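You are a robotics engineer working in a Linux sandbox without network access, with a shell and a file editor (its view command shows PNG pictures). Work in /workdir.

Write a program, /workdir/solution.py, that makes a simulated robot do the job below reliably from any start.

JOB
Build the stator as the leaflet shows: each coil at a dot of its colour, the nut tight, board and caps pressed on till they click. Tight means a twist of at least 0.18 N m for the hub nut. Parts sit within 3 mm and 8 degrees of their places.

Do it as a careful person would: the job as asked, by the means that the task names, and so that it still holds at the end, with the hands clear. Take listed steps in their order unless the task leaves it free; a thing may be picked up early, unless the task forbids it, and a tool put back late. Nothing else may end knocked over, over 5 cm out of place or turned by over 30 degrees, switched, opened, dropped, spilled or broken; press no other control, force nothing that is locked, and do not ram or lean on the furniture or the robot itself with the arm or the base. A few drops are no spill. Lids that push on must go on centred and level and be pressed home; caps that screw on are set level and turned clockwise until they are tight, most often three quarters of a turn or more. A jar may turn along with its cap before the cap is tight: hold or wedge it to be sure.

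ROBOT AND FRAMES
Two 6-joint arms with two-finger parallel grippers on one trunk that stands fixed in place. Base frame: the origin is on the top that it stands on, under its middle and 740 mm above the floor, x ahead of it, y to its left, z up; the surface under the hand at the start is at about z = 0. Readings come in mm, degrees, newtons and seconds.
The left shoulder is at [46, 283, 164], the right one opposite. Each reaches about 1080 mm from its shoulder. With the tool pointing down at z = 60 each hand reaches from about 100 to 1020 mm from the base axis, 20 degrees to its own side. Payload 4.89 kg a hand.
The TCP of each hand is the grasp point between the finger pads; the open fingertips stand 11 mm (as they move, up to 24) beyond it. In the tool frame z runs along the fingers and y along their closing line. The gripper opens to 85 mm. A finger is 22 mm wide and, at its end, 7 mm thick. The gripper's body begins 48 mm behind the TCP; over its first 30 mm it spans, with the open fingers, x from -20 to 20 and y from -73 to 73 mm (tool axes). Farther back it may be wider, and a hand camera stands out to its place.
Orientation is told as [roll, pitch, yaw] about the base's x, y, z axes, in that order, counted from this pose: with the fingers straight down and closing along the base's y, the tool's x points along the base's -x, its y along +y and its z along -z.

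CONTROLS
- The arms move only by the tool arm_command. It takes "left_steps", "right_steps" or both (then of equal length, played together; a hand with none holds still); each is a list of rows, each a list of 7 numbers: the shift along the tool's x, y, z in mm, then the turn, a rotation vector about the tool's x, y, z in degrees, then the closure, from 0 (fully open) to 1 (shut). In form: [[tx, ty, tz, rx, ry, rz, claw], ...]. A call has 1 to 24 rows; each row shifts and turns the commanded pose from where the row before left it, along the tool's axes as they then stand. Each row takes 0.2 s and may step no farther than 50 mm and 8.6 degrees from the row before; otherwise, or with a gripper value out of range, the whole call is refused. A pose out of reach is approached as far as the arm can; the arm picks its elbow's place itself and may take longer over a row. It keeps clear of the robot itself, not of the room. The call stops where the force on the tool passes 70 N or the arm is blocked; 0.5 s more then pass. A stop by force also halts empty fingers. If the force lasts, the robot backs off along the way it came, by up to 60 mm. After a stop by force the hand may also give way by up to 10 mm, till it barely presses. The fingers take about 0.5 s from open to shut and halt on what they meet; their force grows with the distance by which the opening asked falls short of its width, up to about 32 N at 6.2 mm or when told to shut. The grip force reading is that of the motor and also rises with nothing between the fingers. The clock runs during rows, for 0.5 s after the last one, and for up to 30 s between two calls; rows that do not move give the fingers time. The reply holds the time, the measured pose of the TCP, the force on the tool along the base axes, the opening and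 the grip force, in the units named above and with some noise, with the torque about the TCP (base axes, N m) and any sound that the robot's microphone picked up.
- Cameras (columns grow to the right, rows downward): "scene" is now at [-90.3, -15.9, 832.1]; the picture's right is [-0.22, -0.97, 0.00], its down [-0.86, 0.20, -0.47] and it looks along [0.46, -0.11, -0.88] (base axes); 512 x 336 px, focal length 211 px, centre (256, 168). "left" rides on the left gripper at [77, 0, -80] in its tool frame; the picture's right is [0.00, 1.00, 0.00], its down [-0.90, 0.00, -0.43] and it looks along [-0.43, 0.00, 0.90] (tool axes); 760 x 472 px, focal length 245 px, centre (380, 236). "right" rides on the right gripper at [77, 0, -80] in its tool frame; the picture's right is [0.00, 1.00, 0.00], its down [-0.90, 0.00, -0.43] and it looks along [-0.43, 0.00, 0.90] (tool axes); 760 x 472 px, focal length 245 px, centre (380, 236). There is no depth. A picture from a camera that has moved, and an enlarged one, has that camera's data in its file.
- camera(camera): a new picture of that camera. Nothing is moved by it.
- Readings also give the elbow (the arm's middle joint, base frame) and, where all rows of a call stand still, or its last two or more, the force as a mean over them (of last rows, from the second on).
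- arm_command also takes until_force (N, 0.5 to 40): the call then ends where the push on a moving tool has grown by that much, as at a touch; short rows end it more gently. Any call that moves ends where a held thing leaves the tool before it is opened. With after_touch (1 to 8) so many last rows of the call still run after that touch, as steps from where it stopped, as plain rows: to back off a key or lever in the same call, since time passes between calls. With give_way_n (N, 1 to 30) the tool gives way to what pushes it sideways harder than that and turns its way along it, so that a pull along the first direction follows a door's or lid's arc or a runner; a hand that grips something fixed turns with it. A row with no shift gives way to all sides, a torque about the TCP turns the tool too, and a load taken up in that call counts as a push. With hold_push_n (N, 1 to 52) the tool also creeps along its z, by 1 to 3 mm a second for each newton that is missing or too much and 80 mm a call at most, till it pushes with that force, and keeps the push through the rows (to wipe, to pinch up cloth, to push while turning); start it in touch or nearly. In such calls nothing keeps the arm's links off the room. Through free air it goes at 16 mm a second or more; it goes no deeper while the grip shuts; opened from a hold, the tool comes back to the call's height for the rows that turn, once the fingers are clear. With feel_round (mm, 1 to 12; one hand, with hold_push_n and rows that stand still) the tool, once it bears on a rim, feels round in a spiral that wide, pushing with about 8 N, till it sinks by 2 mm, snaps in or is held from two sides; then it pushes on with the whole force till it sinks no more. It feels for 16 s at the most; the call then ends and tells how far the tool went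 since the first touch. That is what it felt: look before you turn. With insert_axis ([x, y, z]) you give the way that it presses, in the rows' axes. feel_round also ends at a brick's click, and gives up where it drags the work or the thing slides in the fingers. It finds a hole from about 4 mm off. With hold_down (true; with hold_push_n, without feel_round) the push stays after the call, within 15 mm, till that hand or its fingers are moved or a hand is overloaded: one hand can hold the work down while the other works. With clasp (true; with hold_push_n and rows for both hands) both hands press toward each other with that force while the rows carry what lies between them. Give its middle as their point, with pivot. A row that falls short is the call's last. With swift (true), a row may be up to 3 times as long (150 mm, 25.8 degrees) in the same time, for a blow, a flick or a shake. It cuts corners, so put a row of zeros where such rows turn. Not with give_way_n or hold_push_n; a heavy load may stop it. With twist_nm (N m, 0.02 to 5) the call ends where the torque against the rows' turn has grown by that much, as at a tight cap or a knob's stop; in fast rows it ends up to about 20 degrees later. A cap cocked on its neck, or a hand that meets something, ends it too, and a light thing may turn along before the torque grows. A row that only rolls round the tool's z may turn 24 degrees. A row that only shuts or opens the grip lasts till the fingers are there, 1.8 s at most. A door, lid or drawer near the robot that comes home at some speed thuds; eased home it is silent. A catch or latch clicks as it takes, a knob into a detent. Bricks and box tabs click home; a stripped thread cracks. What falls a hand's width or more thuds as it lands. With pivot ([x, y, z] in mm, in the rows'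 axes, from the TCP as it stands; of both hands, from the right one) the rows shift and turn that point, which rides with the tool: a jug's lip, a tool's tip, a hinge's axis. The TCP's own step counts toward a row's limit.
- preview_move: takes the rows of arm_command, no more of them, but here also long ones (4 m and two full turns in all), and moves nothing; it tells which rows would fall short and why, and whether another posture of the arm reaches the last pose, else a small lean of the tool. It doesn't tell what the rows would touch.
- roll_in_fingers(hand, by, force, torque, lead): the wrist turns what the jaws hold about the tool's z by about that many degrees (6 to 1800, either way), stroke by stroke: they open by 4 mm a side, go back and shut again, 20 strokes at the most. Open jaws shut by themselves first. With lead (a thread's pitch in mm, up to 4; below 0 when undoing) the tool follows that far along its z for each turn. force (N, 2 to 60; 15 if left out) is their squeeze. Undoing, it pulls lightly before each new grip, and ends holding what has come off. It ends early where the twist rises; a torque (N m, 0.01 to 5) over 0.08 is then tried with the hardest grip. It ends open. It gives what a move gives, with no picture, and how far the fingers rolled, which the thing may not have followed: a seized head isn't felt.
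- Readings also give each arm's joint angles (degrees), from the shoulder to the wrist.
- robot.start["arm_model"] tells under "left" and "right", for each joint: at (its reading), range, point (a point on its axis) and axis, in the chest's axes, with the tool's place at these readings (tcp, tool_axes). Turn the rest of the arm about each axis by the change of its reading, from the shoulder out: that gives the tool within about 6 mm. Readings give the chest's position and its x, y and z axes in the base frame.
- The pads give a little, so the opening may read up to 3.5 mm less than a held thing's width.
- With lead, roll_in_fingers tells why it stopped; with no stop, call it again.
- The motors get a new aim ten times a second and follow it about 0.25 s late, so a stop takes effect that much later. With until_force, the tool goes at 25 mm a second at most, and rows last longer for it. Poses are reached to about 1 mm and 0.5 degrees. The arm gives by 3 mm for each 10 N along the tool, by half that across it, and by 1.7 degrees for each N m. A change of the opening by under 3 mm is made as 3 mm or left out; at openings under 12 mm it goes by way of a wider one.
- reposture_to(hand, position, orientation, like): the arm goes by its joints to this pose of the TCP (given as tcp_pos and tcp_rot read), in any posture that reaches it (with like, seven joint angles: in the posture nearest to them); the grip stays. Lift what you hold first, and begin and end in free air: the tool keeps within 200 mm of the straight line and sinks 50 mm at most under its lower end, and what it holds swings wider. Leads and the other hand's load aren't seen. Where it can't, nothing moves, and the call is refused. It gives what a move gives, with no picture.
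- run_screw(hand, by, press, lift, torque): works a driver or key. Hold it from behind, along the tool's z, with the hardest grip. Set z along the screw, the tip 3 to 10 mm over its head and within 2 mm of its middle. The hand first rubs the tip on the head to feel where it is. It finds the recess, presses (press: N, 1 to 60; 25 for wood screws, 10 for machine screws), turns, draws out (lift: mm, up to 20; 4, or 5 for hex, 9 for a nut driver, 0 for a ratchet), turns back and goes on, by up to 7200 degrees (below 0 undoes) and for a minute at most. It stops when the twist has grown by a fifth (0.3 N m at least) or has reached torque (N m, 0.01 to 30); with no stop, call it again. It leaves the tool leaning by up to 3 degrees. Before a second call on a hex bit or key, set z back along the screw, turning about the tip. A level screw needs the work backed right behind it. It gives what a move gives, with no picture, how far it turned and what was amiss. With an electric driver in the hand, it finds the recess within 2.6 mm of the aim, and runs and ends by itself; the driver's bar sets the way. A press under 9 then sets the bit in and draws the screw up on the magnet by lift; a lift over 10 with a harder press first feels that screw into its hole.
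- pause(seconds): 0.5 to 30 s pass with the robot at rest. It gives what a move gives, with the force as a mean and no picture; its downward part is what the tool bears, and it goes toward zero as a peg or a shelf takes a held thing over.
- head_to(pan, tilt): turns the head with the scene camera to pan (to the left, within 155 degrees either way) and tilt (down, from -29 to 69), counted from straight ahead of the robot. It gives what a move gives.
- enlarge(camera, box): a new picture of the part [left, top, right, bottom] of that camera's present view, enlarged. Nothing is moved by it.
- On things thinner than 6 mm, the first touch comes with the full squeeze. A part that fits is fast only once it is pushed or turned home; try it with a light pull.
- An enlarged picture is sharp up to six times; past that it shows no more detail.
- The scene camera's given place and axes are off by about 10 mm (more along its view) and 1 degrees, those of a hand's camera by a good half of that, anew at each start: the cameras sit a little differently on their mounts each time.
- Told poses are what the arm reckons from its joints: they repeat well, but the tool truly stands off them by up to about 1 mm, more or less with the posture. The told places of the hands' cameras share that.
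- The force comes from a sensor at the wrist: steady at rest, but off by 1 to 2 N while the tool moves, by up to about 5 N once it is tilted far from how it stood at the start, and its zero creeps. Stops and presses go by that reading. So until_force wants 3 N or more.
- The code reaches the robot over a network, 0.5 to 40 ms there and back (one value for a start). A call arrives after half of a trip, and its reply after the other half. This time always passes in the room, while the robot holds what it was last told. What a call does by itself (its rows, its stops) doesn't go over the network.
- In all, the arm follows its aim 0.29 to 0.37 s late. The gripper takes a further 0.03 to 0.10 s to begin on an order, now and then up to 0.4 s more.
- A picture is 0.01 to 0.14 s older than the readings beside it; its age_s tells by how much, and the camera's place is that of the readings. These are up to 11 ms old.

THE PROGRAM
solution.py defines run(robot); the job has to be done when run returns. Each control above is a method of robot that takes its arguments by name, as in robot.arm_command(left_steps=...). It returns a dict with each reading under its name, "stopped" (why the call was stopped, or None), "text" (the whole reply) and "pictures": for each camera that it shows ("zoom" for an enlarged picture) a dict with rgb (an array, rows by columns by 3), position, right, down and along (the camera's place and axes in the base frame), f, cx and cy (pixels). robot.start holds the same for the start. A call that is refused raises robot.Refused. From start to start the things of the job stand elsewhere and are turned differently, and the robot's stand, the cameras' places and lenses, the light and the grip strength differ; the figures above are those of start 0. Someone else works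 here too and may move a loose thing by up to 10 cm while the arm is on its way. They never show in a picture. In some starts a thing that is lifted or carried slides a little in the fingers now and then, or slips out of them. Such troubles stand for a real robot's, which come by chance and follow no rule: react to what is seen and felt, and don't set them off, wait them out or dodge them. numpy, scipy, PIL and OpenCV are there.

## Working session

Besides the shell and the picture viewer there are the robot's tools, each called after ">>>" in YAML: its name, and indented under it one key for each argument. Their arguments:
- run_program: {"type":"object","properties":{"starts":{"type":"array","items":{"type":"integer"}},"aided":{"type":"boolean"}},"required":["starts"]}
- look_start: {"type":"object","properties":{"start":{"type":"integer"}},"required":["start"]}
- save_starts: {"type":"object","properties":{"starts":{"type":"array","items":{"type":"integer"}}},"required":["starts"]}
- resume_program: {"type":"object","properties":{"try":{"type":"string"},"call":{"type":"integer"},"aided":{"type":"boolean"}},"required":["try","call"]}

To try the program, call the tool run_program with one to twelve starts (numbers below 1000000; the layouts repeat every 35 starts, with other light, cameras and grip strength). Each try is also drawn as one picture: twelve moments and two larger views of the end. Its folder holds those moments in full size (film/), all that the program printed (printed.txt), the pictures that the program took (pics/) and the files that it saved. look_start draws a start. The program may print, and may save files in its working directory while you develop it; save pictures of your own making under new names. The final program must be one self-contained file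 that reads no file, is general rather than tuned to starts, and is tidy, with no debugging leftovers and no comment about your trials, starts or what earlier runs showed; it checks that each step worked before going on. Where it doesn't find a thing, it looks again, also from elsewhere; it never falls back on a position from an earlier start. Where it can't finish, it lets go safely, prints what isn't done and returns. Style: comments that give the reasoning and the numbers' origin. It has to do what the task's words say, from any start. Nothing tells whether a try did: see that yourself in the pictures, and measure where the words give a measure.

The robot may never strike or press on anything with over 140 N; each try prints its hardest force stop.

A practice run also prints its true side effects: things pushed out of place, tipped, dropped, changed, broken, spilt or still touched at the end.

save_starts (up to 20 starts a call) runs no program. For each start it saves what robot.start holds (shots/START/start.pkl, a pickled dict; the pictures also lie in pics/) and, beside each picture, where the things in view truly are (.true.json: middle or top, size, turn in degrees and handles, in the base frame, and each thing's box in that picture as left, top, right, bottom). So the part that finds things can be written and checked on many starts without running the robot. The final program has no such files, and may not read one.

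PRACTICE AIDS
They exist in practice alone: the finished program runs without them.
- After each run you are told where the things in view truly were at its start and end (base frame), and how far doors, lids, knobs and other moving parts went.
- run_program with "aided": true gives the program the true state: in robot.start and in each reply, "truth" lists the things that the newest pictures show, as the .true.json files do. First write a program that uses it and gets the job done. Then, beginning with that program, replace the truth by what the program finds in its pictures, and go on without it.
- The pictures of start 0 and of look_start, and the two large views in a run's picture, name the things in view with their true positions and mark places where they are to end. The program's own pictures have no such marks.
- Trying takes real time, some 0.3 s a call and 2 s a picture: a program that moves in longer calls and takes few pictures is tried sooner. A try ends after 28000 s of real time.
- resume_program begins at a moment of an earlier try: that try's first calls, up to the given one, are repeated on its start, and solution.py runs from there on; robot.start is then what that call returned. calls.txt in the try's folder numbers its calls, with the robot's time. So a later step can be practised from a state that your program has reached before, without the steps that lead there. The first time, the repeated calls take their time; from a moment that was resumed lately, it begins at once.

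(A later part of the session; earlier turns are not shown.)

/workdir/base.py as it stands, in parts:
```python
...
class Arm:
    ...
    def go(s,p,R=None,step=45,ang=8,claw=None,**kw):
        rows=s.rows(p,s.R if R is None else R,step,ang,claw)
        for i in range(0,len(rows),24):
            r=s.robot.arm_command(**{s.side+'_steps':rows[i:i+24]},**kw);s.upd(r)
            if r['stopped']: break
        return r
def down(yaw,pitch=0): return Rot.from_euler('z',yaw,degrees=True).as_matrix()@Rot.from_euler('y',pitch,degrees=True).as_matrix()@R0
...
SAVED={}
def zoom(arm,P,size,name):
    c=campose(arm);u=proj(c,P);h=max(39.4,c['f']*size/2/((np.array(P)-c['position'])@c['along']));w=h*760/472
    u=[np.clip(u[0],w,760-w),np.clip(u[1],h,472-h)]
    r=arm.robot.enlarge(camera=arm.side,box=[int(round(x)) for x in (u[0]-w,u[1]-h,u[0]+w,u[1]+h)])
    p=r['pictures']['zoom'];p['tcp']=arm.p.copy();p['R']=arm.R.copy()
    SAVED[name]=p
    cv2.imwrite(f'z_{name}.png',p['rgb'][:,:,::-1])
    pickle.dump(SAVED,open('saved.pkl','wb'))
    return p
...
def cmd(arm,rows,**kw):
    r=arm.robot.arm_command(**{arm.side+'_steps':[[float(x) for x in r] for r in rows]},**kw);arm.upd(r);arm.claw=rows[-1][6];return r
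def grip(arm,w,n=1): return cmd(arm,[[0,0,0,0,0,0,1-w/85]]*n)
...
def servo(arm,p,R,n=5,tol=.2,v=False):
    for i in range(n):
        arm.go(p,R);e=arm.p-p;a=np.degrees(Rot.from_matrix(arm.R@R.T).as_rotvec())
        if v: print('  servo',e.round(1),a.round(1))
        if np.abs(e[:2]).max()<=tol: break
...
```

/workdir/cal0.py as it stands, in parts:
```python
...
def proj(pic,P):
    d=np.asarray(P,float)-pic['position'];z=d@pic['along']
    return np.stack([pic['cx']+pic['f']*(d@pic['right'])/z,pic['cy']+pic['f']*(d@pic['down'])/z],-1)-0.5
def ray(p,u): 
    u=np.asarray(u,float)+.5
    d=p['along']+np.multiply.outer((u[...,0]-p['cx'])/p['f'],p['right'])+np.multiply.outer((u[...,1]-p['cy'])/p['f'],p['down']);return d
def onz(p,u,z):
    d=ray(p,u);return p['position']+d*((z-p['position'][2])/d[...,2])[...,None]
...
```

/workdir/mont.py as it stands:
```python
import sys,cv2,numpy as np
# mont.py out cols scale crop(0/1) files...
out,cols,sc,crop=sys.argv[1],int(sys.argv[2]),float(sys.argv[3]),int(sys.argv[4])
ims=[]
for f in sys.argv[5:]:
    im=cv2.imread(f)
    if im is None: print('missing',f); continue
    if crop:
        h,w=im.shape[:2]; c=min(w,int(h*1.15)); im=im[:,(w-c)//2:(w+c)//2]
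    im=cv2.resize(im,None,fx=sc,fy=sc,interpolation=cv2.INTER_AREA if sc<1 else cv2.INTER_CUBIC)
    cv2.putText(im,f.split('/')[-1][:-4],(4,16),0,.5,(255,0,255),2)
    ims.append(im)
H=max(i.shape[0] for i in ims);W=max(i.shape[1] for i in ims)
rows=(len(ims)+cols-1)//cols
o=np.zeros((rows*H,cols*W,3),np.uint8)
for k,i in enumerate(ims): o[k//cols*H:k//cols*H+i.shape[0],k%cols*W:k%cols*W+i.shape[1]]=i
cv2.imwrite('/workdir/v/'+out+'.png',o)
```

>>> run_program:
  starts: [0]
  aided: true

```text
start 0: the program ran to its end; ended at 289 s after 111 calls; force stops 0; side effects: none; picture: runs/010_start0/film.png
truly, at the start (base frame, mm): yellow coil segment middle [163.0, 179.0, 28.0], turned -178.0 degrees; yellow coil segment middle [308.0, -331.0, 28.0], turned -177.0 degrees; green coil segment middle [243.0, 116.0, 28.0], turned -175.0 degrees; green coil segment middle [236.0, -402.0, 28.0], turned 179.0 degrees; blue coil segment middle [175.0, 39.0, 28.0], turned -172.0 degrees; blue coil segment middle [311.0, -471.0, 28.0], turned -178.0 degrees; yellow coil segment middle [249.0, 46.0, 28.0], turned -176.0 degrees; green coil segment middle [237.0, 185.0, 28.0], turned -173.0 degrees; green coil segment middle [235.0, -332.0, 28.0], turned -179.0 degrees; blue coil segment middle [169.0, 109.0, 28.0], turned -177.0 degrees; blue coil segment middle [310.0, -400.0, 28.0], turned -176.0 degrees; terminal plate middle [401.0, 38.0, 7.0], turned 14.0 degrees; hall board middle [487.0, -138.0, 7.0], turned -28.0 degrees; yellow terminal cap middle [519.0, -428.0, 7.0], turned 63.0 degrees; green terminal cap middle [508.0, -251.0, 11.0], turned -66.0 degrees; blue terminal cap middle [390.0, -359.0, 7.0], turned 99.0 degrees
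truly, at the end (base frame, mm): yellow coil segment middle [163.0, 179.0, 28.0], turned -178.0 degrees; yellow coil segment middle [308.0, -331.0, 28.0], turned -177.0 degrees; green coil segment middle [243.0, 116.0, 28.0], turned -175.0 degrees; green coil segment middle [236.0, -402.0, 28.0], turned 179.0 degrees; blue coil segment middle [175.0, 39.0, 28.0], turned -172.0 degrees; blue coil segment middle [311.0, -471.0, 28.0], turned -178.0 degrees; yellow coil segment middle [249.0, 46.0, 28.0], turned -176.0 degrees; yellow coil segment middle [237.0, -472.0, 28.0], turned 178.0 degrees; green coil segment middle [237.0, 185.0, 28.0], turned -173.0 degrees; green coil segment middle [235.0, -332.0, 28.0], turned -179.0 degrees; blue coil segment middle [169.0, 109.0, 28.0], turned -177.0 degrees; blue coil segment middle [310.0, -400.0, 28.0], turned -176.0 degrees; terminal plate middle [350.0, -140.0, 80.0], turned 179.0 degrees; brass spacer middle [349.0, -140.0, 93.0], turned -166.0 degrees; hall board middle [381.0, -141.0, 85.0], turned -180.0 degrees; yellow terminal cap middle [519.0, -428.0, 7.0], turned 63.0 degrees

['clock: 136.4', 'fingers rolled: 1120.0', 'strokes: 7']
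roll 201.6 [349.8, -140.0, 128.0] [0.6, -0.3, -129.5] F [-0.1, -0.7, 0.3] M [0.12, -0.03, 0.0] w 34.0 0.1 |  {'fingers rolled': 900.0, 'strokes': 6}
['clock: 201.6', 'fingers rolled: 900.0', 'strokes: 6']
roll 226.2 [349.3, -139.2, 127.2] [-0.1, -0.6, -52.9] F [0.3, -0.9, -0.1] M [0.15, 0.04, -0.01] w 33.2 0.0 | the twist at the wrist rose to the torque asked for {'fingers rolled': 126.0, 'strokes': 3}
['clock: 226.2', 'fingers rolled: 126.0', 'strokes: 3', 'stopped: the twist at the wrist rose to the torque asked for']
board grip 234.3 [488.6, -139.3, 28.2] [-0.5, 0.2, -27.5] F [0.6, -0.4, 0.3] M [0.05, 0.07, 0.01] w 20.0 31.8 |  
lift 236.4 [488.3, -140.4, 189.7] [0.2, 0.2, -27.5] F [0.1, -0.6, -0.4] M [0.09, -0.01, -0.02] w 20.0 31.9 |  
board on 249.3 [379.2, -140.1, 108.3] [0.0, -0.3, 179.9] F [0.3, -1.3, 0.0] M [0.07, -0.01, 0.01] w 20.0 31.7 | stopped in row 3 (right hand): the force on the tool changed by as much as was asked; the  
board press 250.5 [379.2, -140.2, 108.3] [0.0, -0.3, 179.9] F [-0.1, -0.9, 0.9] M [0.12, -0.02, 0.01] w 20.0 32.3 | stopped in row 3 (right hand): the force on the tool changed by as much as was asked; the  
board press 252.0 [379.2, -140.2, 108.2] [0.0, -0.3, 179.9] F [-0.2, -0.7, 0.9] M [0.06, 0.0, -0.01] w 20.0 31.8 | stopped in row 4 (right hand): the force on the tool changed by as much as was asked; the  
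board press 253.5 [379.3, -140.2, 108.0] [0.0, -0.2, 179.9] F [-7.9, -4.1, 32.6] M [-0.06, 0.18, -0.01] w 20.0 31.7 |  
cap grip 268.0 [508.1, -250.3, 35.1] [0.4, -0.1, 90.1] F [0.4, -0.4, -0.1] M [0.06, 0.05, 0.0] w 12.8 31.8 |  
lift 270.1 [507.8, -250.6, 189.2] [0.0, 0.1, 90.1] F [0.2, -0.5, -0.3] M [0.08, 0.03, -0.04] w 12.8 32.2 |  
cap on 279.4 [313.5, -139.2, 119.3] [-0.2, 0.2, -0.1] F [0.2, -0.2, -0.3] M [0.05, 0.01, 0.0] w 12.8 31.7 | stopped in row 3 (right hand): the force on the tool changed by as much as was asked; the  
cap press 280.9 [313.8, -139.1, 112.3] [-0.1, 0.2, -0.1] F [0.9, -0.5, 1.1] M [0.11, 0.07, 0.0] w 12.8 31.8 | stopped in row 4 (right hand): the force on the tool changed by as much as was asked; the  
cap press 282.3 [314.1, -138.9, 111.2] [0.0, 0.2, -0.1] F [1.4, 0.6, -1.2] M [0.18, 0.04, 0.0] w 12.8 31.2 | stopped in row 4 (right hand): the force on the tool changed by as much as was asked; the  {'heard': 'snap'}
cap press 283.9 [313.9, -139.0, 111.1] [0.0, 0.0, 0.0] F [-3.2, -1.7, 29.1] M [0.01, 0.21, 0.0] w 12.8 32.1 |
```

```bash
cd /workdir/runs/010_start0; head -22 printed.txt | cut -c1-150; python3 ../../mont.py a 4 .8 1 z_plate.png z_plate2.png z_spacer.png z_nut2.png z_nut30.png z_nut32.png z_board.png z_board2.png z_cap.png z_cap2.png z_end.png
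```

```text
  servo [ 0.3  0.1 -0.1] [ 0.2 -0.   0.3]
  servo [ 0.4  0.2 -0.2] [-0.3  0.1 -0.1]
  servo [ 0.2 -0.6  0.2] [ 0.2  0.  -0.1]
  servo [-0.4  0.6  0.2] [ 0.1  0.  -0.1]
  servo [ 0.4 -0.7  0.2] [ 0.2 -0.  -0.1]
plate grip 10.9 [401.5, 37.5, 29.1] [-0.1, 0.1, 14.4] F [0.4, -0.7, 2.3] M [0.01, 0.05, 0.02] w 28.0 31.6 |  
lift 13.1 [399.9, 37.6, 189.5] [0.0, -0.1, 13.9] F [-0.1, 0.5, -0.5] M [-0.07, -0.01, -0.02] w 28.0 32.0 |  
  servo [ 0.   0.1 -0.6] [-0.1 -0.1  0.2]
plate in 22.9 [349.9, -139.5, 101.9] [0.1, 0.1, 179.9] F [0.4, -0.1, 1.0] M [-0.01, 0.06, 0.01] w 28.0 32.4 | stopped in row 10 (right hand): the forc
spacer grip 34.1 [180.0, -99.9, 27.2] [0.2, -0.1, 90.0] F [-0.5, 0.1, 0.1] M [-0.01, -0.1, 0.02] w 22.8 31.9 |  
lift 36.2 [179.1, -100.5, 189.8] [0.2, -0.1, 90.0] F [0.1, -0.1, -0.1] M [0.02, 0.0, -0.02] w 22.8 31.8 |  
spacer in 44.9 [349.7, -139.8, 113.8] [-0.2, 0.0, 90.0] F [0.2, 0.1, 0.8] M [-0.02, 0.01, 0.02] w 22.8 31.5 | stopped in row 7 (right hand): the force
nut grip 59.1 [619.8, -392.7, 26.5] [-0.2, 0.2, 114.4] F [0.3, 0.1, 0.1] M [-0.01, 0.03, 0.01] w 22.0 31.3 |  
lift 61.2 [620.1, -394.0, 190.2] [0.1, 0.0, 113.9] F [-0.1, 0.3, -0.3] M [-0.06, -0.02, -0.01] w 22.0 31.9 |  
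nut on 71.0 [349.5, -139.8, 137.2] [0.0, 0.0, 90.1] F [0.3, 0.2, 0.9] M [0.0, -0.04, 0.0] w 22.0 31.5 | stopped in row 3 (right hand): the force on th
roll 136.4 [349.5, -140.1, 131.6] [0.7, -0.5, -129.6] F [0.2, 0.1, 0.0] M [0.0, 0.02, 0.0] w 34.0 0.0 |  {'fingers rolled': 1120.0, 'strokes': 7}
['clock: 136.4', 'fingers rolled: 1120.0', 'strokes: 7']
roll 201.6 [349.8, -140.0, 128.0] [0.6, -0.3, -129.5] F [-0.1, -0.7, 0.3] M [0.12, -0.03, 0.0] w 34.0 0.1 |  {'fingers rolled': 900.0, 'strokes': 6}
['clock: 201.6', 'fingers rolled: 900.0', 'strokes: 6']
roll 226.2 [349.3, -139.2, 127.2] [-0.1, -0.6, -52.9] F [0.3, -0.9, -0.1] M [0.15, 0.04, -0.01] w 33.2 0.0 | the twist at the wrist rose to the torque
['clock: 226.2', 'fingers rolled: 126.0', 'strokes: 3', 'stopped: the twist at the wrist rose to the torque asked for']
board grip 234.3 [488.6, -139.3, 28.2] [-0.5, 0.2, -27.5] F [0.6, -0.4, 0.3] M [0.05, 0.07, 0.01] w 20.0 31.8 |  
```

View /workdir/v/a.png

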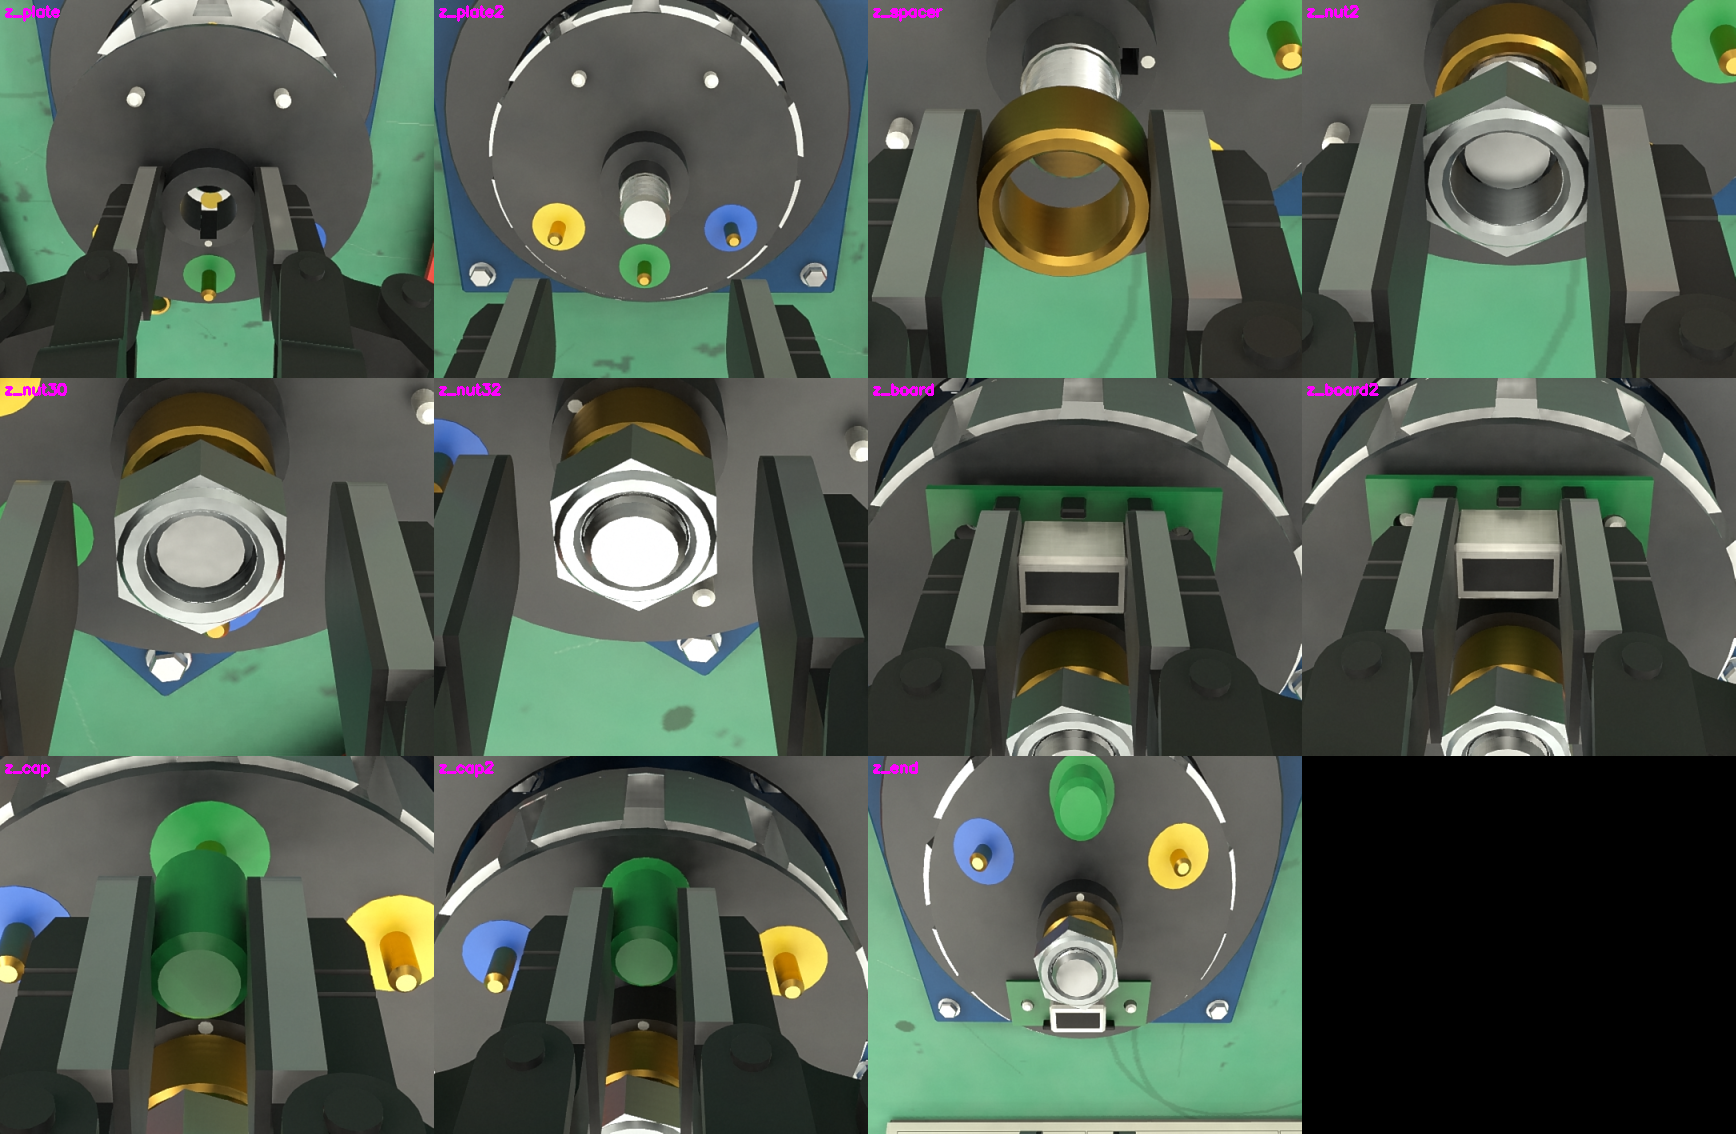

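```bash
cd /workdir
cat base.py > solution.py; cat >> solution.py <<'E'
def run(robot):
    R=Arm(robot,'right');H=np.array([349.86,-139.94,0]);Z=lambda z:np.array([0,0,z])
    R.go(H+Z(190),down(90));p0=R.p.copy()
    for ax in (0,1):
        o=[]
        for k in [1]*14+[-1]*10:
            row=[0]*7;row[ax]=.15*k;cmd(R,[row]);o.append(R.R.T@(R.p-p0))
        print(np.array(o).T.round(1).tolist())
    o=[]
    for k in range(16):
        cmd(R,[[0,0,1,0,0,0,0]]);o.append(R.R.T@(R.p-p0))
    print(np.array(o).T.round(1).tolist())
    g=np.array([305.9,-330.3,0])
    R.go(g+Z(190),down(93),claw=1-36/85);R.go(g+Z(90));servo(R,g+Z(67),down(93));grip(R,0);R.go(g+Z(150),step=20)
    h=np.array([349.86-65.05,-139.94-.2,0])
    for off,yw in (([.6,0,0],0),([1.2,0,0],0),([-.7,0,0],0),([-1.3,0,0],0),([0,.7,0],0),([0,1.4,0],0),([0,0,0],3),([-1,-2,0],0)):
        R.go(h+Z(135),down(90.2),step=10);servo(R,h+off+Z(126),down(90.2+yw),tol=.15);e=R.p-h
        cmd(R,[[0,0,3,0,0,0,1]]*3,until_force=5);print(off,yw,e.round(1),'->',(R.p-h).round(1),R.r['right_contact_force'],R.r['right_moment'],bool(R.r['stopped']))
        if R.r['stopped']:
            t=R.r['clock'];cmd(R,[[0,0,0,0,0,0,1]]*3,hold_push_n=8,feel_round=3);print('   feel',round(R.r['clock']-t,1),(R.p-h).round(1),R.r['right_tcp_rot'],R.r['right_contact_force'],[l for l in R.r['text'].split('\n') if not l.startswith(('left','right_','chest','head','clock','right j'))])
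    zoom(R,R.p+[0,0,-35],70,'held')
E
```

```text
(no output)
```

>>> run_program:
  starts: [0]
  aided: true

```text
start 0: the program ran to its end; ended at 145 s after 127 calls; force stops 0; side effects: seg yellow is still touched; picture: runs/011_start0/film.png
truly, at the start (base frame, mm): yellow coil segment middle [163.0, 179.0, 28.0], turned -178.0 degrees; yellow coil segment middle [308.0, -331.0, 28.0], turned -177.0 degrees; green coil segment middle [243.0, 116.0, 28.0], turned -175.0 degrees; green coil segment middle [236.0, -402.0, 28.0], turned 179.0 degrees; blue coil segment middle [175.0, 39.0, 28.0], turned -172.0 degrees; blue coil segment middle [311.0, -471.0, 28.0], turned -178.0 degrees; yellow coil segment middle [249.0, 46.0, 28.0], turned -176.0 degrees; green coil segment middle [237.0, 185.0, 28.0], turned -173.0 degrees; green coil segment middle [235.0, -332.0, 28.0], turned -179.0 degrees; blue coil segment middle [169.0, 109.0, 28.0], turned -177.0 degrees; blue coil segment middle [310.0, -400.0, 28.0], turned -176.0 degrees; terminal plate middle [401.0, 38.0, 7.0], turned 14.0 degrees; hall board middle [487.0, -138.0, 7.0], turned -28.0 degrees; yellow terminal cap middle [519.0, -428.0, 7.0], turned 63.0 degrees; green terminal cap middle [508.0, -251.0, 11.0], turned -66.0 degrees; blue terminal cap middle [390.0, -359.0, 7.0], turned 99.0 degrees
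truly, at the end (base frame, mm): yellow coil segment middle [163.0, 179.0, 28.0], turned -178.0 degrees; yellow coil segment middle [287.0, -141.0, 61.0], turned -179.0 degrees; green coil segment middle [243.0, 116.0, 28.0], turned -175.0 degrees; green coil segment middle [236.0, -402.0, 28.0], turned 179.0 degrees; blue coil segment middle [175.0, 39.0, 28.0], turned -172.0 degrees; blue coil segment middle [311.0, -471.0, 28.0], turned -178.0 degrees; yellow coil segment middle [249.0, 46.0, 28.0], turned -176.0 degrees; yellow coil segment middle [237.0, -472.0, 28.0], turned 178.0 degrees; green coil segment middle [237.0, 185.0, 28.0], turned -173.0 degrees; green coil segment middle [235.0, -332.0, 28.0], turned -179.0 degrees; blue coil segment middle [169.0, 109.0, 28.0], turned -177.0 degrees; blue coil segment middle [310.0, -400.0, 28.0], turned -176.0 degrees; terminal plate middle [401.0, 38.0, 7.0], turned 14.0 degrees; brass spacer middle [180.0, -100.0, 6.0], turned -165.0 degrees; hall board middle [487.0, -138.0, 7.0], turned -28.0 degrees; green terminal cap middle [508.0, -251.0, 11.0], turned -66.0 degrees
[[-0.0, -0.0, -0.0, -0.0, -0.0, 1.0, 0.9, 0.9, 0.9, 0.9, 0.9, 0.9, 0.9, 1.9, 1.9, 1.9, 1.9, 0.9, 0.9, 0.9, 0.9, 0.9, 0.9, 0.9], [-0.2, -0.2, -0.2, -0.2, -0.2, -0.0, -0.0, -0.0, -0.0, -0.0, -0.0, -0.0, -0.0, 0.3, 0.2, 0.2, 0.3, 0.1, 0.1, 0.1, 0.1, 0.1, 0.1, 0.1], [-0.1, -0.1, -0.1, -0.1, -0.1, 0.9, 0.9, 0.9, 0.9, 0.9, 0.9, 0.9, 0.9, 0.9, 0.9, 0.9, 0.9, 1.3, 1.3, 1.3, 1.3, 1.3, 1.3, 1.3]]
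[[0.9, 0.9, 0.9, 0.9, 0.9, 0.9, 0.9, 0.9, 0.7, 0.7, 0.7, 0.7, 0.7, 0.7, 0.7, 0.7, 0.7, 0.7, 0.7, 0.7, 0.7, 0.7, 0.9, 0.9], [0.1, 0.1, 0.1, 0.1, 0.1, 0.1, 0.1, 0.1, 1.1, 1.0, 1.0, 1.0, 1.0, 1.0, 1.0, 1.0, 1.0, 1.0, 1.0, 1.0, 1.0, 1.0, 0.1, 0.1], [1.3, 1.3, 1.3, 1.3, 1.3, 1.3, 1.3, 1.3, 0.8, 0.8, 0.8, 0.8, 0.8, 0.8, 0.8, 0.8, 0.8, 0.8, 0.8, 0.8, 0.8, 0.8, 0.9, 1.0]]
[[0.9, 1.0, 0.7, 0.9, 0.8, 0.8, 1.0, 0.9, 0.8, 1.0, 1.0, 1.0, 1.0, 0.8, 0.9, 0.8], [0.2, 0.1, -0.1, 0.1, 0.1, 0.1, -0.0, 0.1, -0.0, 0.1, 0.1, 0.1, -0.1, 0.0, -0.1, 0.3], [1.0, 2.7, 4.0, 5.0, 6.0, 6.6, 7.9, 8.8, 9.9, 10.8, 11.9, 12.1, 13.7, 14.8, 15.7, 16.8]]
[0.6, 0, 0] 0 [-1.000e-01 -2.000e-01  1.256e+02] -> [4.000e-01 1.000e-01 1.169e+02] [0.7, 1.7, -0.4] [0.11, -0.01, 0.06] False
[1.2, 0, 0] 0 [  0.8  -0.4 125.6] -> [  0.8   0.  116.8] [-0.2, 0.5, -1.1] [-0.05, -0.02, 0.02] False
[-0.7, 0, 0] 0 [-3.000e-01  1.000e-01  1.263e+02] -> [1.000e-01 3.000e-01 1.177e+02] [0.4, -0.1, -0.7] [0.03, -0.02, 0.0] False
[-1.3, 0, 0] 0 [ -1.5   0.3 125.6] -> [ -0.8   0.9 121. ] [1.2, 1.6, -2.7] [0.0, -0.07, 0.05] True
   feel 11.1 [  2.2   2.5 100.3] [1.0, 1.1, 90.3] [-0.9, -0.1, 1.4] ['the right tool went since the first touch: [3.0, 2.2, -4.7]', 'stopped in row 3 (right hand): it sank and bears again, or is held from two sides; the commanded pose is now the measured one']
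[0, 0.7, 0] 0 [-1.00e-01 -1.00e-01  1.26e+02] -> [ -0.4   0.4 116.8] [0.3, -0.4, -0.9] [-0.01, 0.02, 0.01] False
[0, 1.4, 0] 0 [1.000e-01 1.500e+00 1.253e+02] -> [ -0.3   0.9 117.1] [0.1, -0.2, -0.6] [0.02, 0.01, 0.01] False
[0, 0, 0] 3 [1.000e-01 1.000e-01 1.262e+02] -> [1.000e-01 0.000e+00 1.174e+02] [0.3, -0.4, -0.9] [0.02, 0.02, 0.0] False
[-1, -2, 0] 0 [ -0.9  -2.7 125.7] -> [ -1.6  -2.5 123.6] [0.1, 0.5, 0.8] [-0.09, -0.02, 0.0] True
   feel 6.6 [-0.2  0.5 99.8] [-0.1, 0.1, 90.8] [-0.1, -0.6, 0.7] ['the right tool went since the first touch: [1.1, 2.9, -23.7]', 'stopped in row 3 (right hand): it sank and bears again, or is held from two sides; the commanded pose is now the measured one']
```

```bash
cd /workdir
cat base.py > solution.py; cat >> solution.py <<'E'
import re
def longrows(arm,poses):
    p,R=arm.p,arm.R;o=[]
    for q,Q in poses:
        q=np.array(q,float)
        o.append([float(x) for x in [*(R.T@(q-p)),*np.degrees(Rot.from_matrix(R.T@Q).as_rotvec()),arm.claw]]);p,R=q,Q
    return o
def run(robot):
    L=Arm(robot,'left');R=Arm(robot,'right')
    R.go([400,-100,300],down(0),claw=.73)
    L.go([400,170,330],down(0));L.go([400,170,330],down(-90,-60))
    zoom(L,[380,-100,380],330,'handA');SAVED['A']=(R.p,R.R)
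    R.go([400,-100,300],down(90));zoom(L,[400,-100,380],330,'handB');SAVED['B']=(R.p,R.R)
    R.go([400,-100,300],down(90),claw=0);grip(R,85);zoom(L,[400,-100,380],330,'handC')
    L.go([400,170,330],down(-90,0));L.go([150,200,330],down(-90,-60));zoom(L,[0,0,300],900,'mastA')
    L.go([150,200,200],down(-90,-50));zoom(L,[0,0,80],300,'mastB')
    L.go([400,170,330],down(-90,0));R.go([450,-450,350],down(0));L.go([450,350,300],down(-60,-45));zoom(L,[650,-100,120],600,'leafA')
    L.go([450,350,330],down(0,0));L.go([450,0,330],down(0,-20));zoom(L,[650,-100,120],600,'leafB')
    L.go([350,750,380],down(0));R.go([450,-250,300],down(0))
    rng=np.random.default_rng(0);out=[]
    for i in range(700):
        R.claw=[0,.75][i%2]
        if i%2==0 and i%4==0: pass
        k=i%5
        yaw=rng.uniform(-150,150);t=rng.uniform(0,35)*(rng.random()<.5);b=rng.uniform(0,360)
        Q=Rot.from_rotvec(np.radians(t)*np.array([np.cos(b),np.sin(b),0])).as_matrix()@down(yaw)
        z=rng.uniform(25,260)
        if k<3:
            a=np.radians(rng.uniform(-40,110));d=np.array([np.cos(a),np.sin(a),0]);c=np.array([60,-420,z]);A=c+d*(380 if a<1 else 260);B=c+d*100
        elif k==3:
            a=np.radians(rng.uniform(-120,60));d=np.array([np.cos(a),np.sin(a),0]);A=d*230+[0,0,z];B=np.array([-20,0,z])
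        else:
            A=np.array([300,rng.uniform(100,330),z]);B=A+[-400,rng.uniform(-50,50),0]
        r=robot.preview_move(right_steps=longrows(R,[(A,Q),(B,Q)]))
        out.append((A,B,Q,R.claw,r['text']))
    pickle.dump((out,R.r['right_joint angles'],R.r['left_joint angles']),open('pv.pkl','wb'))
E
```

```text
(no output)
```

>>> run_program:
  starts: [0]
  aided: true

```text
start 0: the program crashed; ended at 17 s after 12 calls; force stops 0; side effects: none; picture: runs/012_start0/film.png
truly, at the start (base frame, mm): yellow coil segment middle [163.0, 179.0, 28.0], turned -178.0 degrees; yellow coil segment middle [308.0, -331.0, 28.0], turned -177.0 degrees; green coil segment middle [243.0, 116.0, 28.0], turned -175.0 degrees; green coil segment middle [236.0, -402.0, 28.0], turned 179.0 degrees; blue coil segment middle [175.0, 39.0, 28.0], turned -172.0 degrees; blue coil segment middle [311.0, -471.0, 28.0], turned -178.0 degrees; yellow coil segment middle [249.0, 46.0, 28.0], turned -176.0 degrees; green coil segment middle [237.0, 185.0, 28.0], turned -173.0 degrees; green coil segment middle [235.0, -332.0, 28.0], turned -179.0 degrees; blue coil segment middle [169.0, 109.0, 28.0], turned -177.0 degrees; blue coil segment middle [310.0, -400.0, 28.0], turned -176.0 degrees; terminal plate middle [401.0, 38.0, 7.0], turned 14.0 degrees; hall board middle [487.0, -138.0, 7.0], turned -28.0 degrees; yellow terminal cap middle [519.0, -428.0, 7.0], turned 63.0 degrees; green terminal cap middle [508.0, -251.0, 11.0], turned -66.0 degrees; blue terminal cap middle [390.0, -359.0, 7.0], turned 99.0 degrees
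truly, at the end (base frame, mm): yellow coil segment middle [163.0, 179.0, 28.0], turned -178.0 degrees; yellow coil segment middle [308.0, -331.0, 28.0], turned -177.0 degrees; green coil segment middle [243.0, 116.0, 28.0], turned -175.0 degrees; green coil segment middle [236.0, -402.0, 28.0], turned 179.0 degrees; blue coil segment middle [175.0, 39.0, 28.0], turned -172.0 degrees; blue coil segment middle [311.0, -471.0, 28.0], turned -178.0 degrees; yellow coil segment middle [249.0, 46.0, 28.0], turned -176.0 degrees; yellow coil segment middle [237.0, -472.0, 28.0], turned 178.0 degrees; green coil segment middle [237.0, 185.0, 28.0], turned -173.0 degrees; green coil segment middle [235.0, -332.0, 28.0], turned -179.0 degrees; blue coil segment middle [169.0, 109.0, 28.0], turned -177.0 degrees; blue coil segment middle [310.0, -400.0, 28.0], turned -176.0 degrees; terminal plate middle [401.0, 38.0, 7.0], turned 14.0 degrees; brass spacer middle [180.0, -100.0, 6.0], turned -165.0 degrees; hall board middle [487.0, -138.0, 7.0], turned -28.0 degrees; green terminal cap middle [508.0, -251.0, 11.0], turned -66.0 degrees
Traceback (most recent call last):
  File "solution.py", line 78, in run
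    L.go([400,170,330],down(-90,0));L.go([150,200,330],down(-90,-60));zoom(L,[0,0,300],900,'mastA')
                                                                      ~~~~^^^^^^^^^^^^^^^^^^^^^^^^^
  File "solution.py", line 38, in zoom
    r=arm.robot.enlarge(camera=arm.side,box=[int(round(x)) for x in (u[0]-w,u[1]-h,u[0]+w,u[1]+h)])
Refused: -434 is not a number from 0 to 760
```

```bash
cd /workdir; sed -i "s/;w=h\*760\/472/;h=min(h,236);w=h*760\/472/" base.py solution.py
```

```text
(no output)
```

>>> run_program:
  starts: [0]
  aided: true

```text
start 0: the program ran to its end; ended at 54 s after 723 calls; force stops 0; side effects: none; picture: runs/013_start0/film.png
truly, at the start (base frame, mm): yellow coil segment middle [163.0, 179.0, 28.0], turned -178.0 degrees; yellow coil segment middle [308.0, -331.0, 28.0], turned -177.0 degrees; green coil segment middle [243.0, 116.0, 28.0], turned -175.0 degrees; green coil segment middle [236.0, -402.0, 28.0], turned 179.0 degrees; blue coil segment middle [175.0, 39.0, 28.0], turned -172.0 degrees; blue coil segment middle [311.0, -471.0, 28.0], turned -178.0 degrees; yellow coil segment middle [249.0, 46.0, 28.0], turned -176.0 degrees; green coil segment middle [237.0, 185.0, 28.0], turned -173.0 degrees; green coil segment middle [235.0, -332.0, 28.0], turned -179.0 degrees; blue coil segment middle [169.0, 109.0, 28.0], turned -177.0 degrees; blue coil segment middle [310.0, -400.0, 28.0], turned -176.0 degrees; terminal plate middle [401.0, 38.0, 7.0], turned 14.0 degrees; hall board middle [487.0, -138.0, 7.0], turned -28.0 degrees; yellow terminal cap middle [519.0, -428.0, 7.0], turned 63.0 degrees; green terminal cap middle [508.0, -251.0, 11.0], turned -66.0 degrees; blue terminal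 cap middle [390.0, -359.0, 7.0], turned 99.0 degrees
truly, at the end (base frame, mm): yellow coil segment middle [163.0, 179.0, 28.0], turned -178.0 degrees; yellow coil segment middle [308.0, -331.0, 28.0], turned -177.0 degrees; green coil segment middle [243.0, 116.0, 28.0], turned -175.0 degrees; green coil segment middle [236.0, -402.0, 28.0], turned 179.0 degrees; blue coil segment middle [175.0, 39.0, 28.0], turned -172.0 degrees; blue coil segment middle [311.0, -471.0, 28.0], turned -178.0 degrees; yellow coil segment middle [249.0, 46.0, 28.0], turned -176.0 degrees; yellow coil segment middle [237.0, -472.0, 28.0], turned 178.0 degrees; green coil segment middle [237.0, 185.0, 28.0], turned -173.0 degrees; green coil segment middle [235.0, -332.0, 28.0], turned -179.0 degrees; blue coil segment middle [169.0, 109.0, 28.0], turned -177.0 degrees; blue coil segment middle [310.0, -400.0, 28.0], turned -176.0 degrees; terminal plate middle [401.0, 38.0, 7.0], turned 14.0 degrees; hall board middle [487.0, -138.0, 7.0], turned -28.0 degrees; yellow terminal cap middle [519.0, -428.0, 7.0], turned 63.0 degrees; green terminal cap middle [508.0, -251.0, 11.0], turned -66.0 degrees
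```

```bash
cd /workdir/runs/013_start0; python3 ../../mont.py a 2 1 0 z_handA.png z_handB.png z_mastA.png z_mastB.png z_leafA.png z_leafB.png; python3 -c "
import pickle,re,collections
o,a,b=pickle.load(open('pv.pkl','rb'));print(a,b)
c=collections.Counter(re.sub(r'[-\d.]+','#',x[4].split(';')[0]) for x in o)
for k,v in c.items():print(v,k)"
```

```text
[5.4, -11.8, 0.0, 107.5, 95.7, 90.1, 5.3] [-66.8, -10.0, 0.0, 94.5, 84.6, 90.1, -66.8]
499 right hand would fall short: row # (row #: the arm would meet the robot's body
35 right hand would fall short: row #, # (row #: the arm would meet the other arm
21 right hand would fall short: row # (row #: joint # at its end (# is at the shoulder)
49 right hand would fall short: row #, # (row #: joint # at its end (# is at the shoulder)
45 right hand would fall short: row # (row #: the arm would meet the other arm
32 right hand would fall short: row #, # (row #: the arm would meet the robot's body
12 every row is in reach
7 right hand would fall short: row # (row #: the arm can't take that pose from this posture
```

View /workdir/v/a.png

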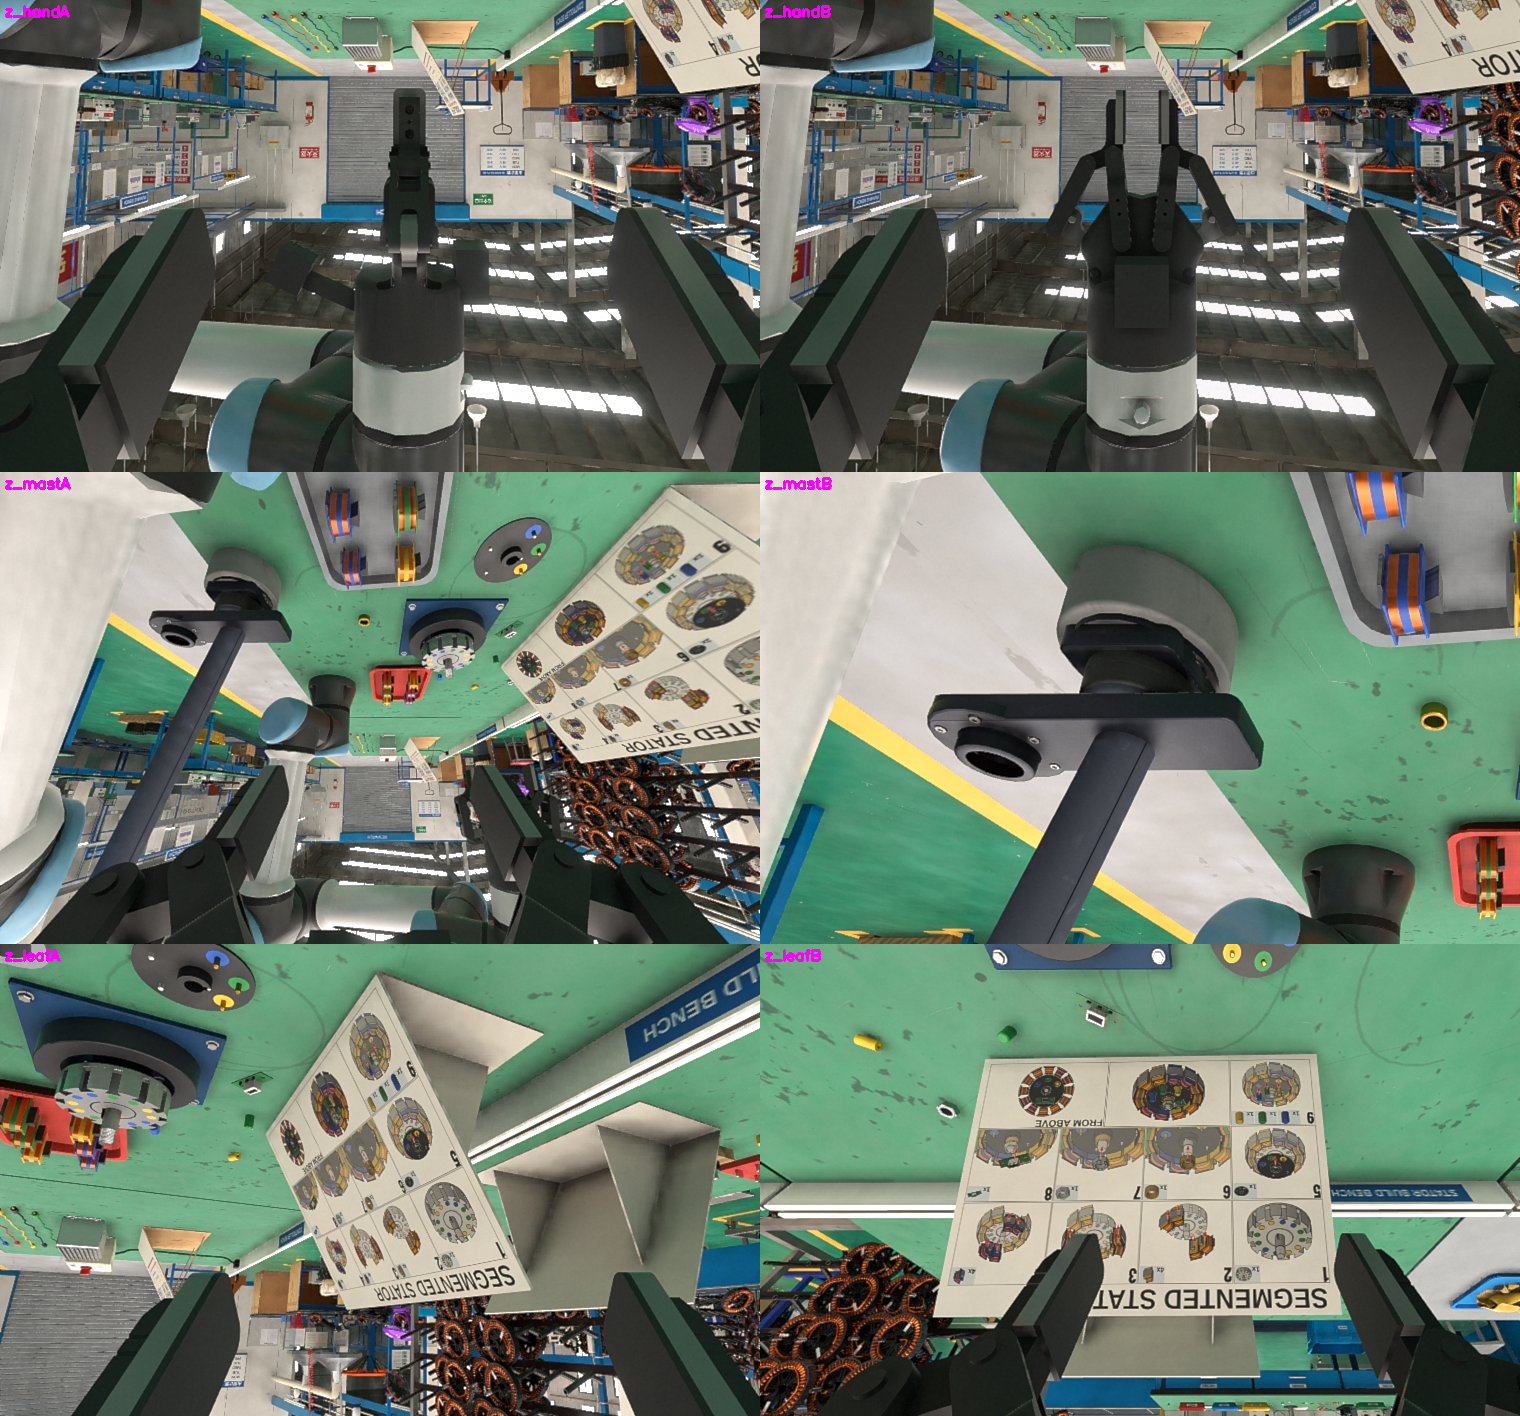

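```bash
cd /workdir; cat > meas2.py <<'E'
import pickle,numpy as np,cv2
from cal0 import ray,proj,onz
S=pickle.load(open('runs/013_start0/saved.pkl','rb'))
def tri(*obs):
    A=np.zeros((3,3));b=np.zeros(3)
    for k,u in obs:
        d=ray(S[k],u);d/=np.linalg.norm(d);M=np.eye(3)-np.outer(d,d);A+=M;b+=M@S[k]['position']
    P=np.linalg.solve(A,b)
    return P.round(0),round(max(np.linalg.norm(proj(S[k],P)-u) for k,u in obs),1)
def ony(k,u,y):
    d=ray(S[k],u);return S[k]['position']+d*(y-S[k]['position'][1])/d[1]
print('leaflet bottom',tri(('leafA',(381,975-944)),('leafB',(1316-760,1054-944))),tri(('leafA',(267,1131-944)),('leafB',(986-760,1059-944))))
print('leaflet top',tri(('leafA',(532,1282-944)),('leafB',(1342-760,1314-944))),tri(('leafA',(347,1310-944)),('leafB',(934-760,1317-944))))
print('base back',onz(S['leafA'],(543,1035-944),0))
print('stand behind top',tri(('leafA',(693,1308-944)),('leafB',(1260-760,1376-944))))
for n,u in [('foot front',(1262-760,760-472)),('foot back',(928-760,715-472)),('mast base l',(1100-760,735-472)),('mast base r',(1152-760,745-472)),('disc l',(1060-760,620-472)),('disc r',(1238-760,630-472))]: print(n,ony('mastB',u,0).round(0))
print('foot',tri(('mastA',(291,641-472)),('mastB',(1261-760,769-472))),tri(('mastA',(279,612-472)),('mastB',(1228-760,695-472))))
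for u in [(100,860),(143,860),(163,740),(195,740)]: print('mast',ony('mastA',(u[0],u[1]-472),0).round(0))
p,R=S['A']
for n,u in [('tip',(393,89)),('tip',(422,89)),('pad',(391,150)),('knuckle',(385,185)),('knuckle',(432,185)),('kn',(384,250)),('body',(357,275)),('body',(354,360)),('cam',(258,276)),('cam',(287,240)),('cam',(320,258)),('cam',(295,292)),('box',(453,240)),('box',(489,240)),('box',(488,300))]: print(n,(R.T@(ony('handA',u,-100)-p)).round(0),end='; ')
p,R=S['B'];print()
for n,u in [('tip',(1116,90)),('tip',(1126,90)),('tip',(1160,90)),('back',(1107,101)),('back',(1107,145)),('link',(1087,155)),('link',(1047,228)),('link',(1238,228)),('body',(1081,240)),('body',(1087,360)),('palm',(1143,195))]: print(n,(R.T@(ony('handB',(u[0]-760,u[1]),-100)-p)).round(0),end='; ')
E
python3 meas2.py
```

```text
leaflet bottom (array([539., 124.,   8.]), np.float64(1.7)) (array([ 546., -301.,    2.]), np.float64(0.5))
leaflet top (array([689., 126., 265.]), np.float64(3.6)) (array([ 693., -293.,  269.]), np.float64(0.3))
base back [7.36436937e+02 1.17810922e+02 5.68434189e-14]
stand behind top (array([994.,  71., 271.]), np.float64(2.4))
foot front [ 82.   0. 120.]
foot back [-133.    0.   87.]
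mast base l [-21.   0. 102.]
mast base r [ 13.   0. 110.]
disc l [-67.   0.  10.]
disc r [54.  0. 18.]
foot (array([158., 181., 248.]), np.float64(0.5)) (array([217., 319., 344.]), np.float64(13.0))
mast [-91.   0. 400.]
mast [-45.   0. 400.]
mast [-60.   0. 269.]
mast [-21.   0. 269.]
tip [11. -0. 21.]; tip [-10.  -0.  21.]; pad [ 12.  -0. -22.]; knuckle [ 16.  -0. -46.]; knuckle [-17.  -0. -46.]; kn [ 16.  -0. -91.]; body [  35.   -1. -108.]; body [  36.   -1. -165.]; cam [ 103.   -1. -109.]; cam [ 84.  -1. -85.]; cam [ 61.  -1. -97.]; cam [  77.   -1. -120.]; box [-32.  -0. -84.]; box [-57.  -0. -84.]; box [ -56.   -0. -124.]; 
tip [ 0. 18. 21.]; tip [ 0. 11. 21.]; tip [  0. -13.  21.]; back [ 0. 24. 13.]; back [  0.  24. -18.]; link [  0.  38. -25.]; link [  0.  65. -75.]; link [  0. -68. -75.]; body [  0.  42. -83.]; body [   0.   36. -164.]; palm [  0.  -1. -52.]; 
```

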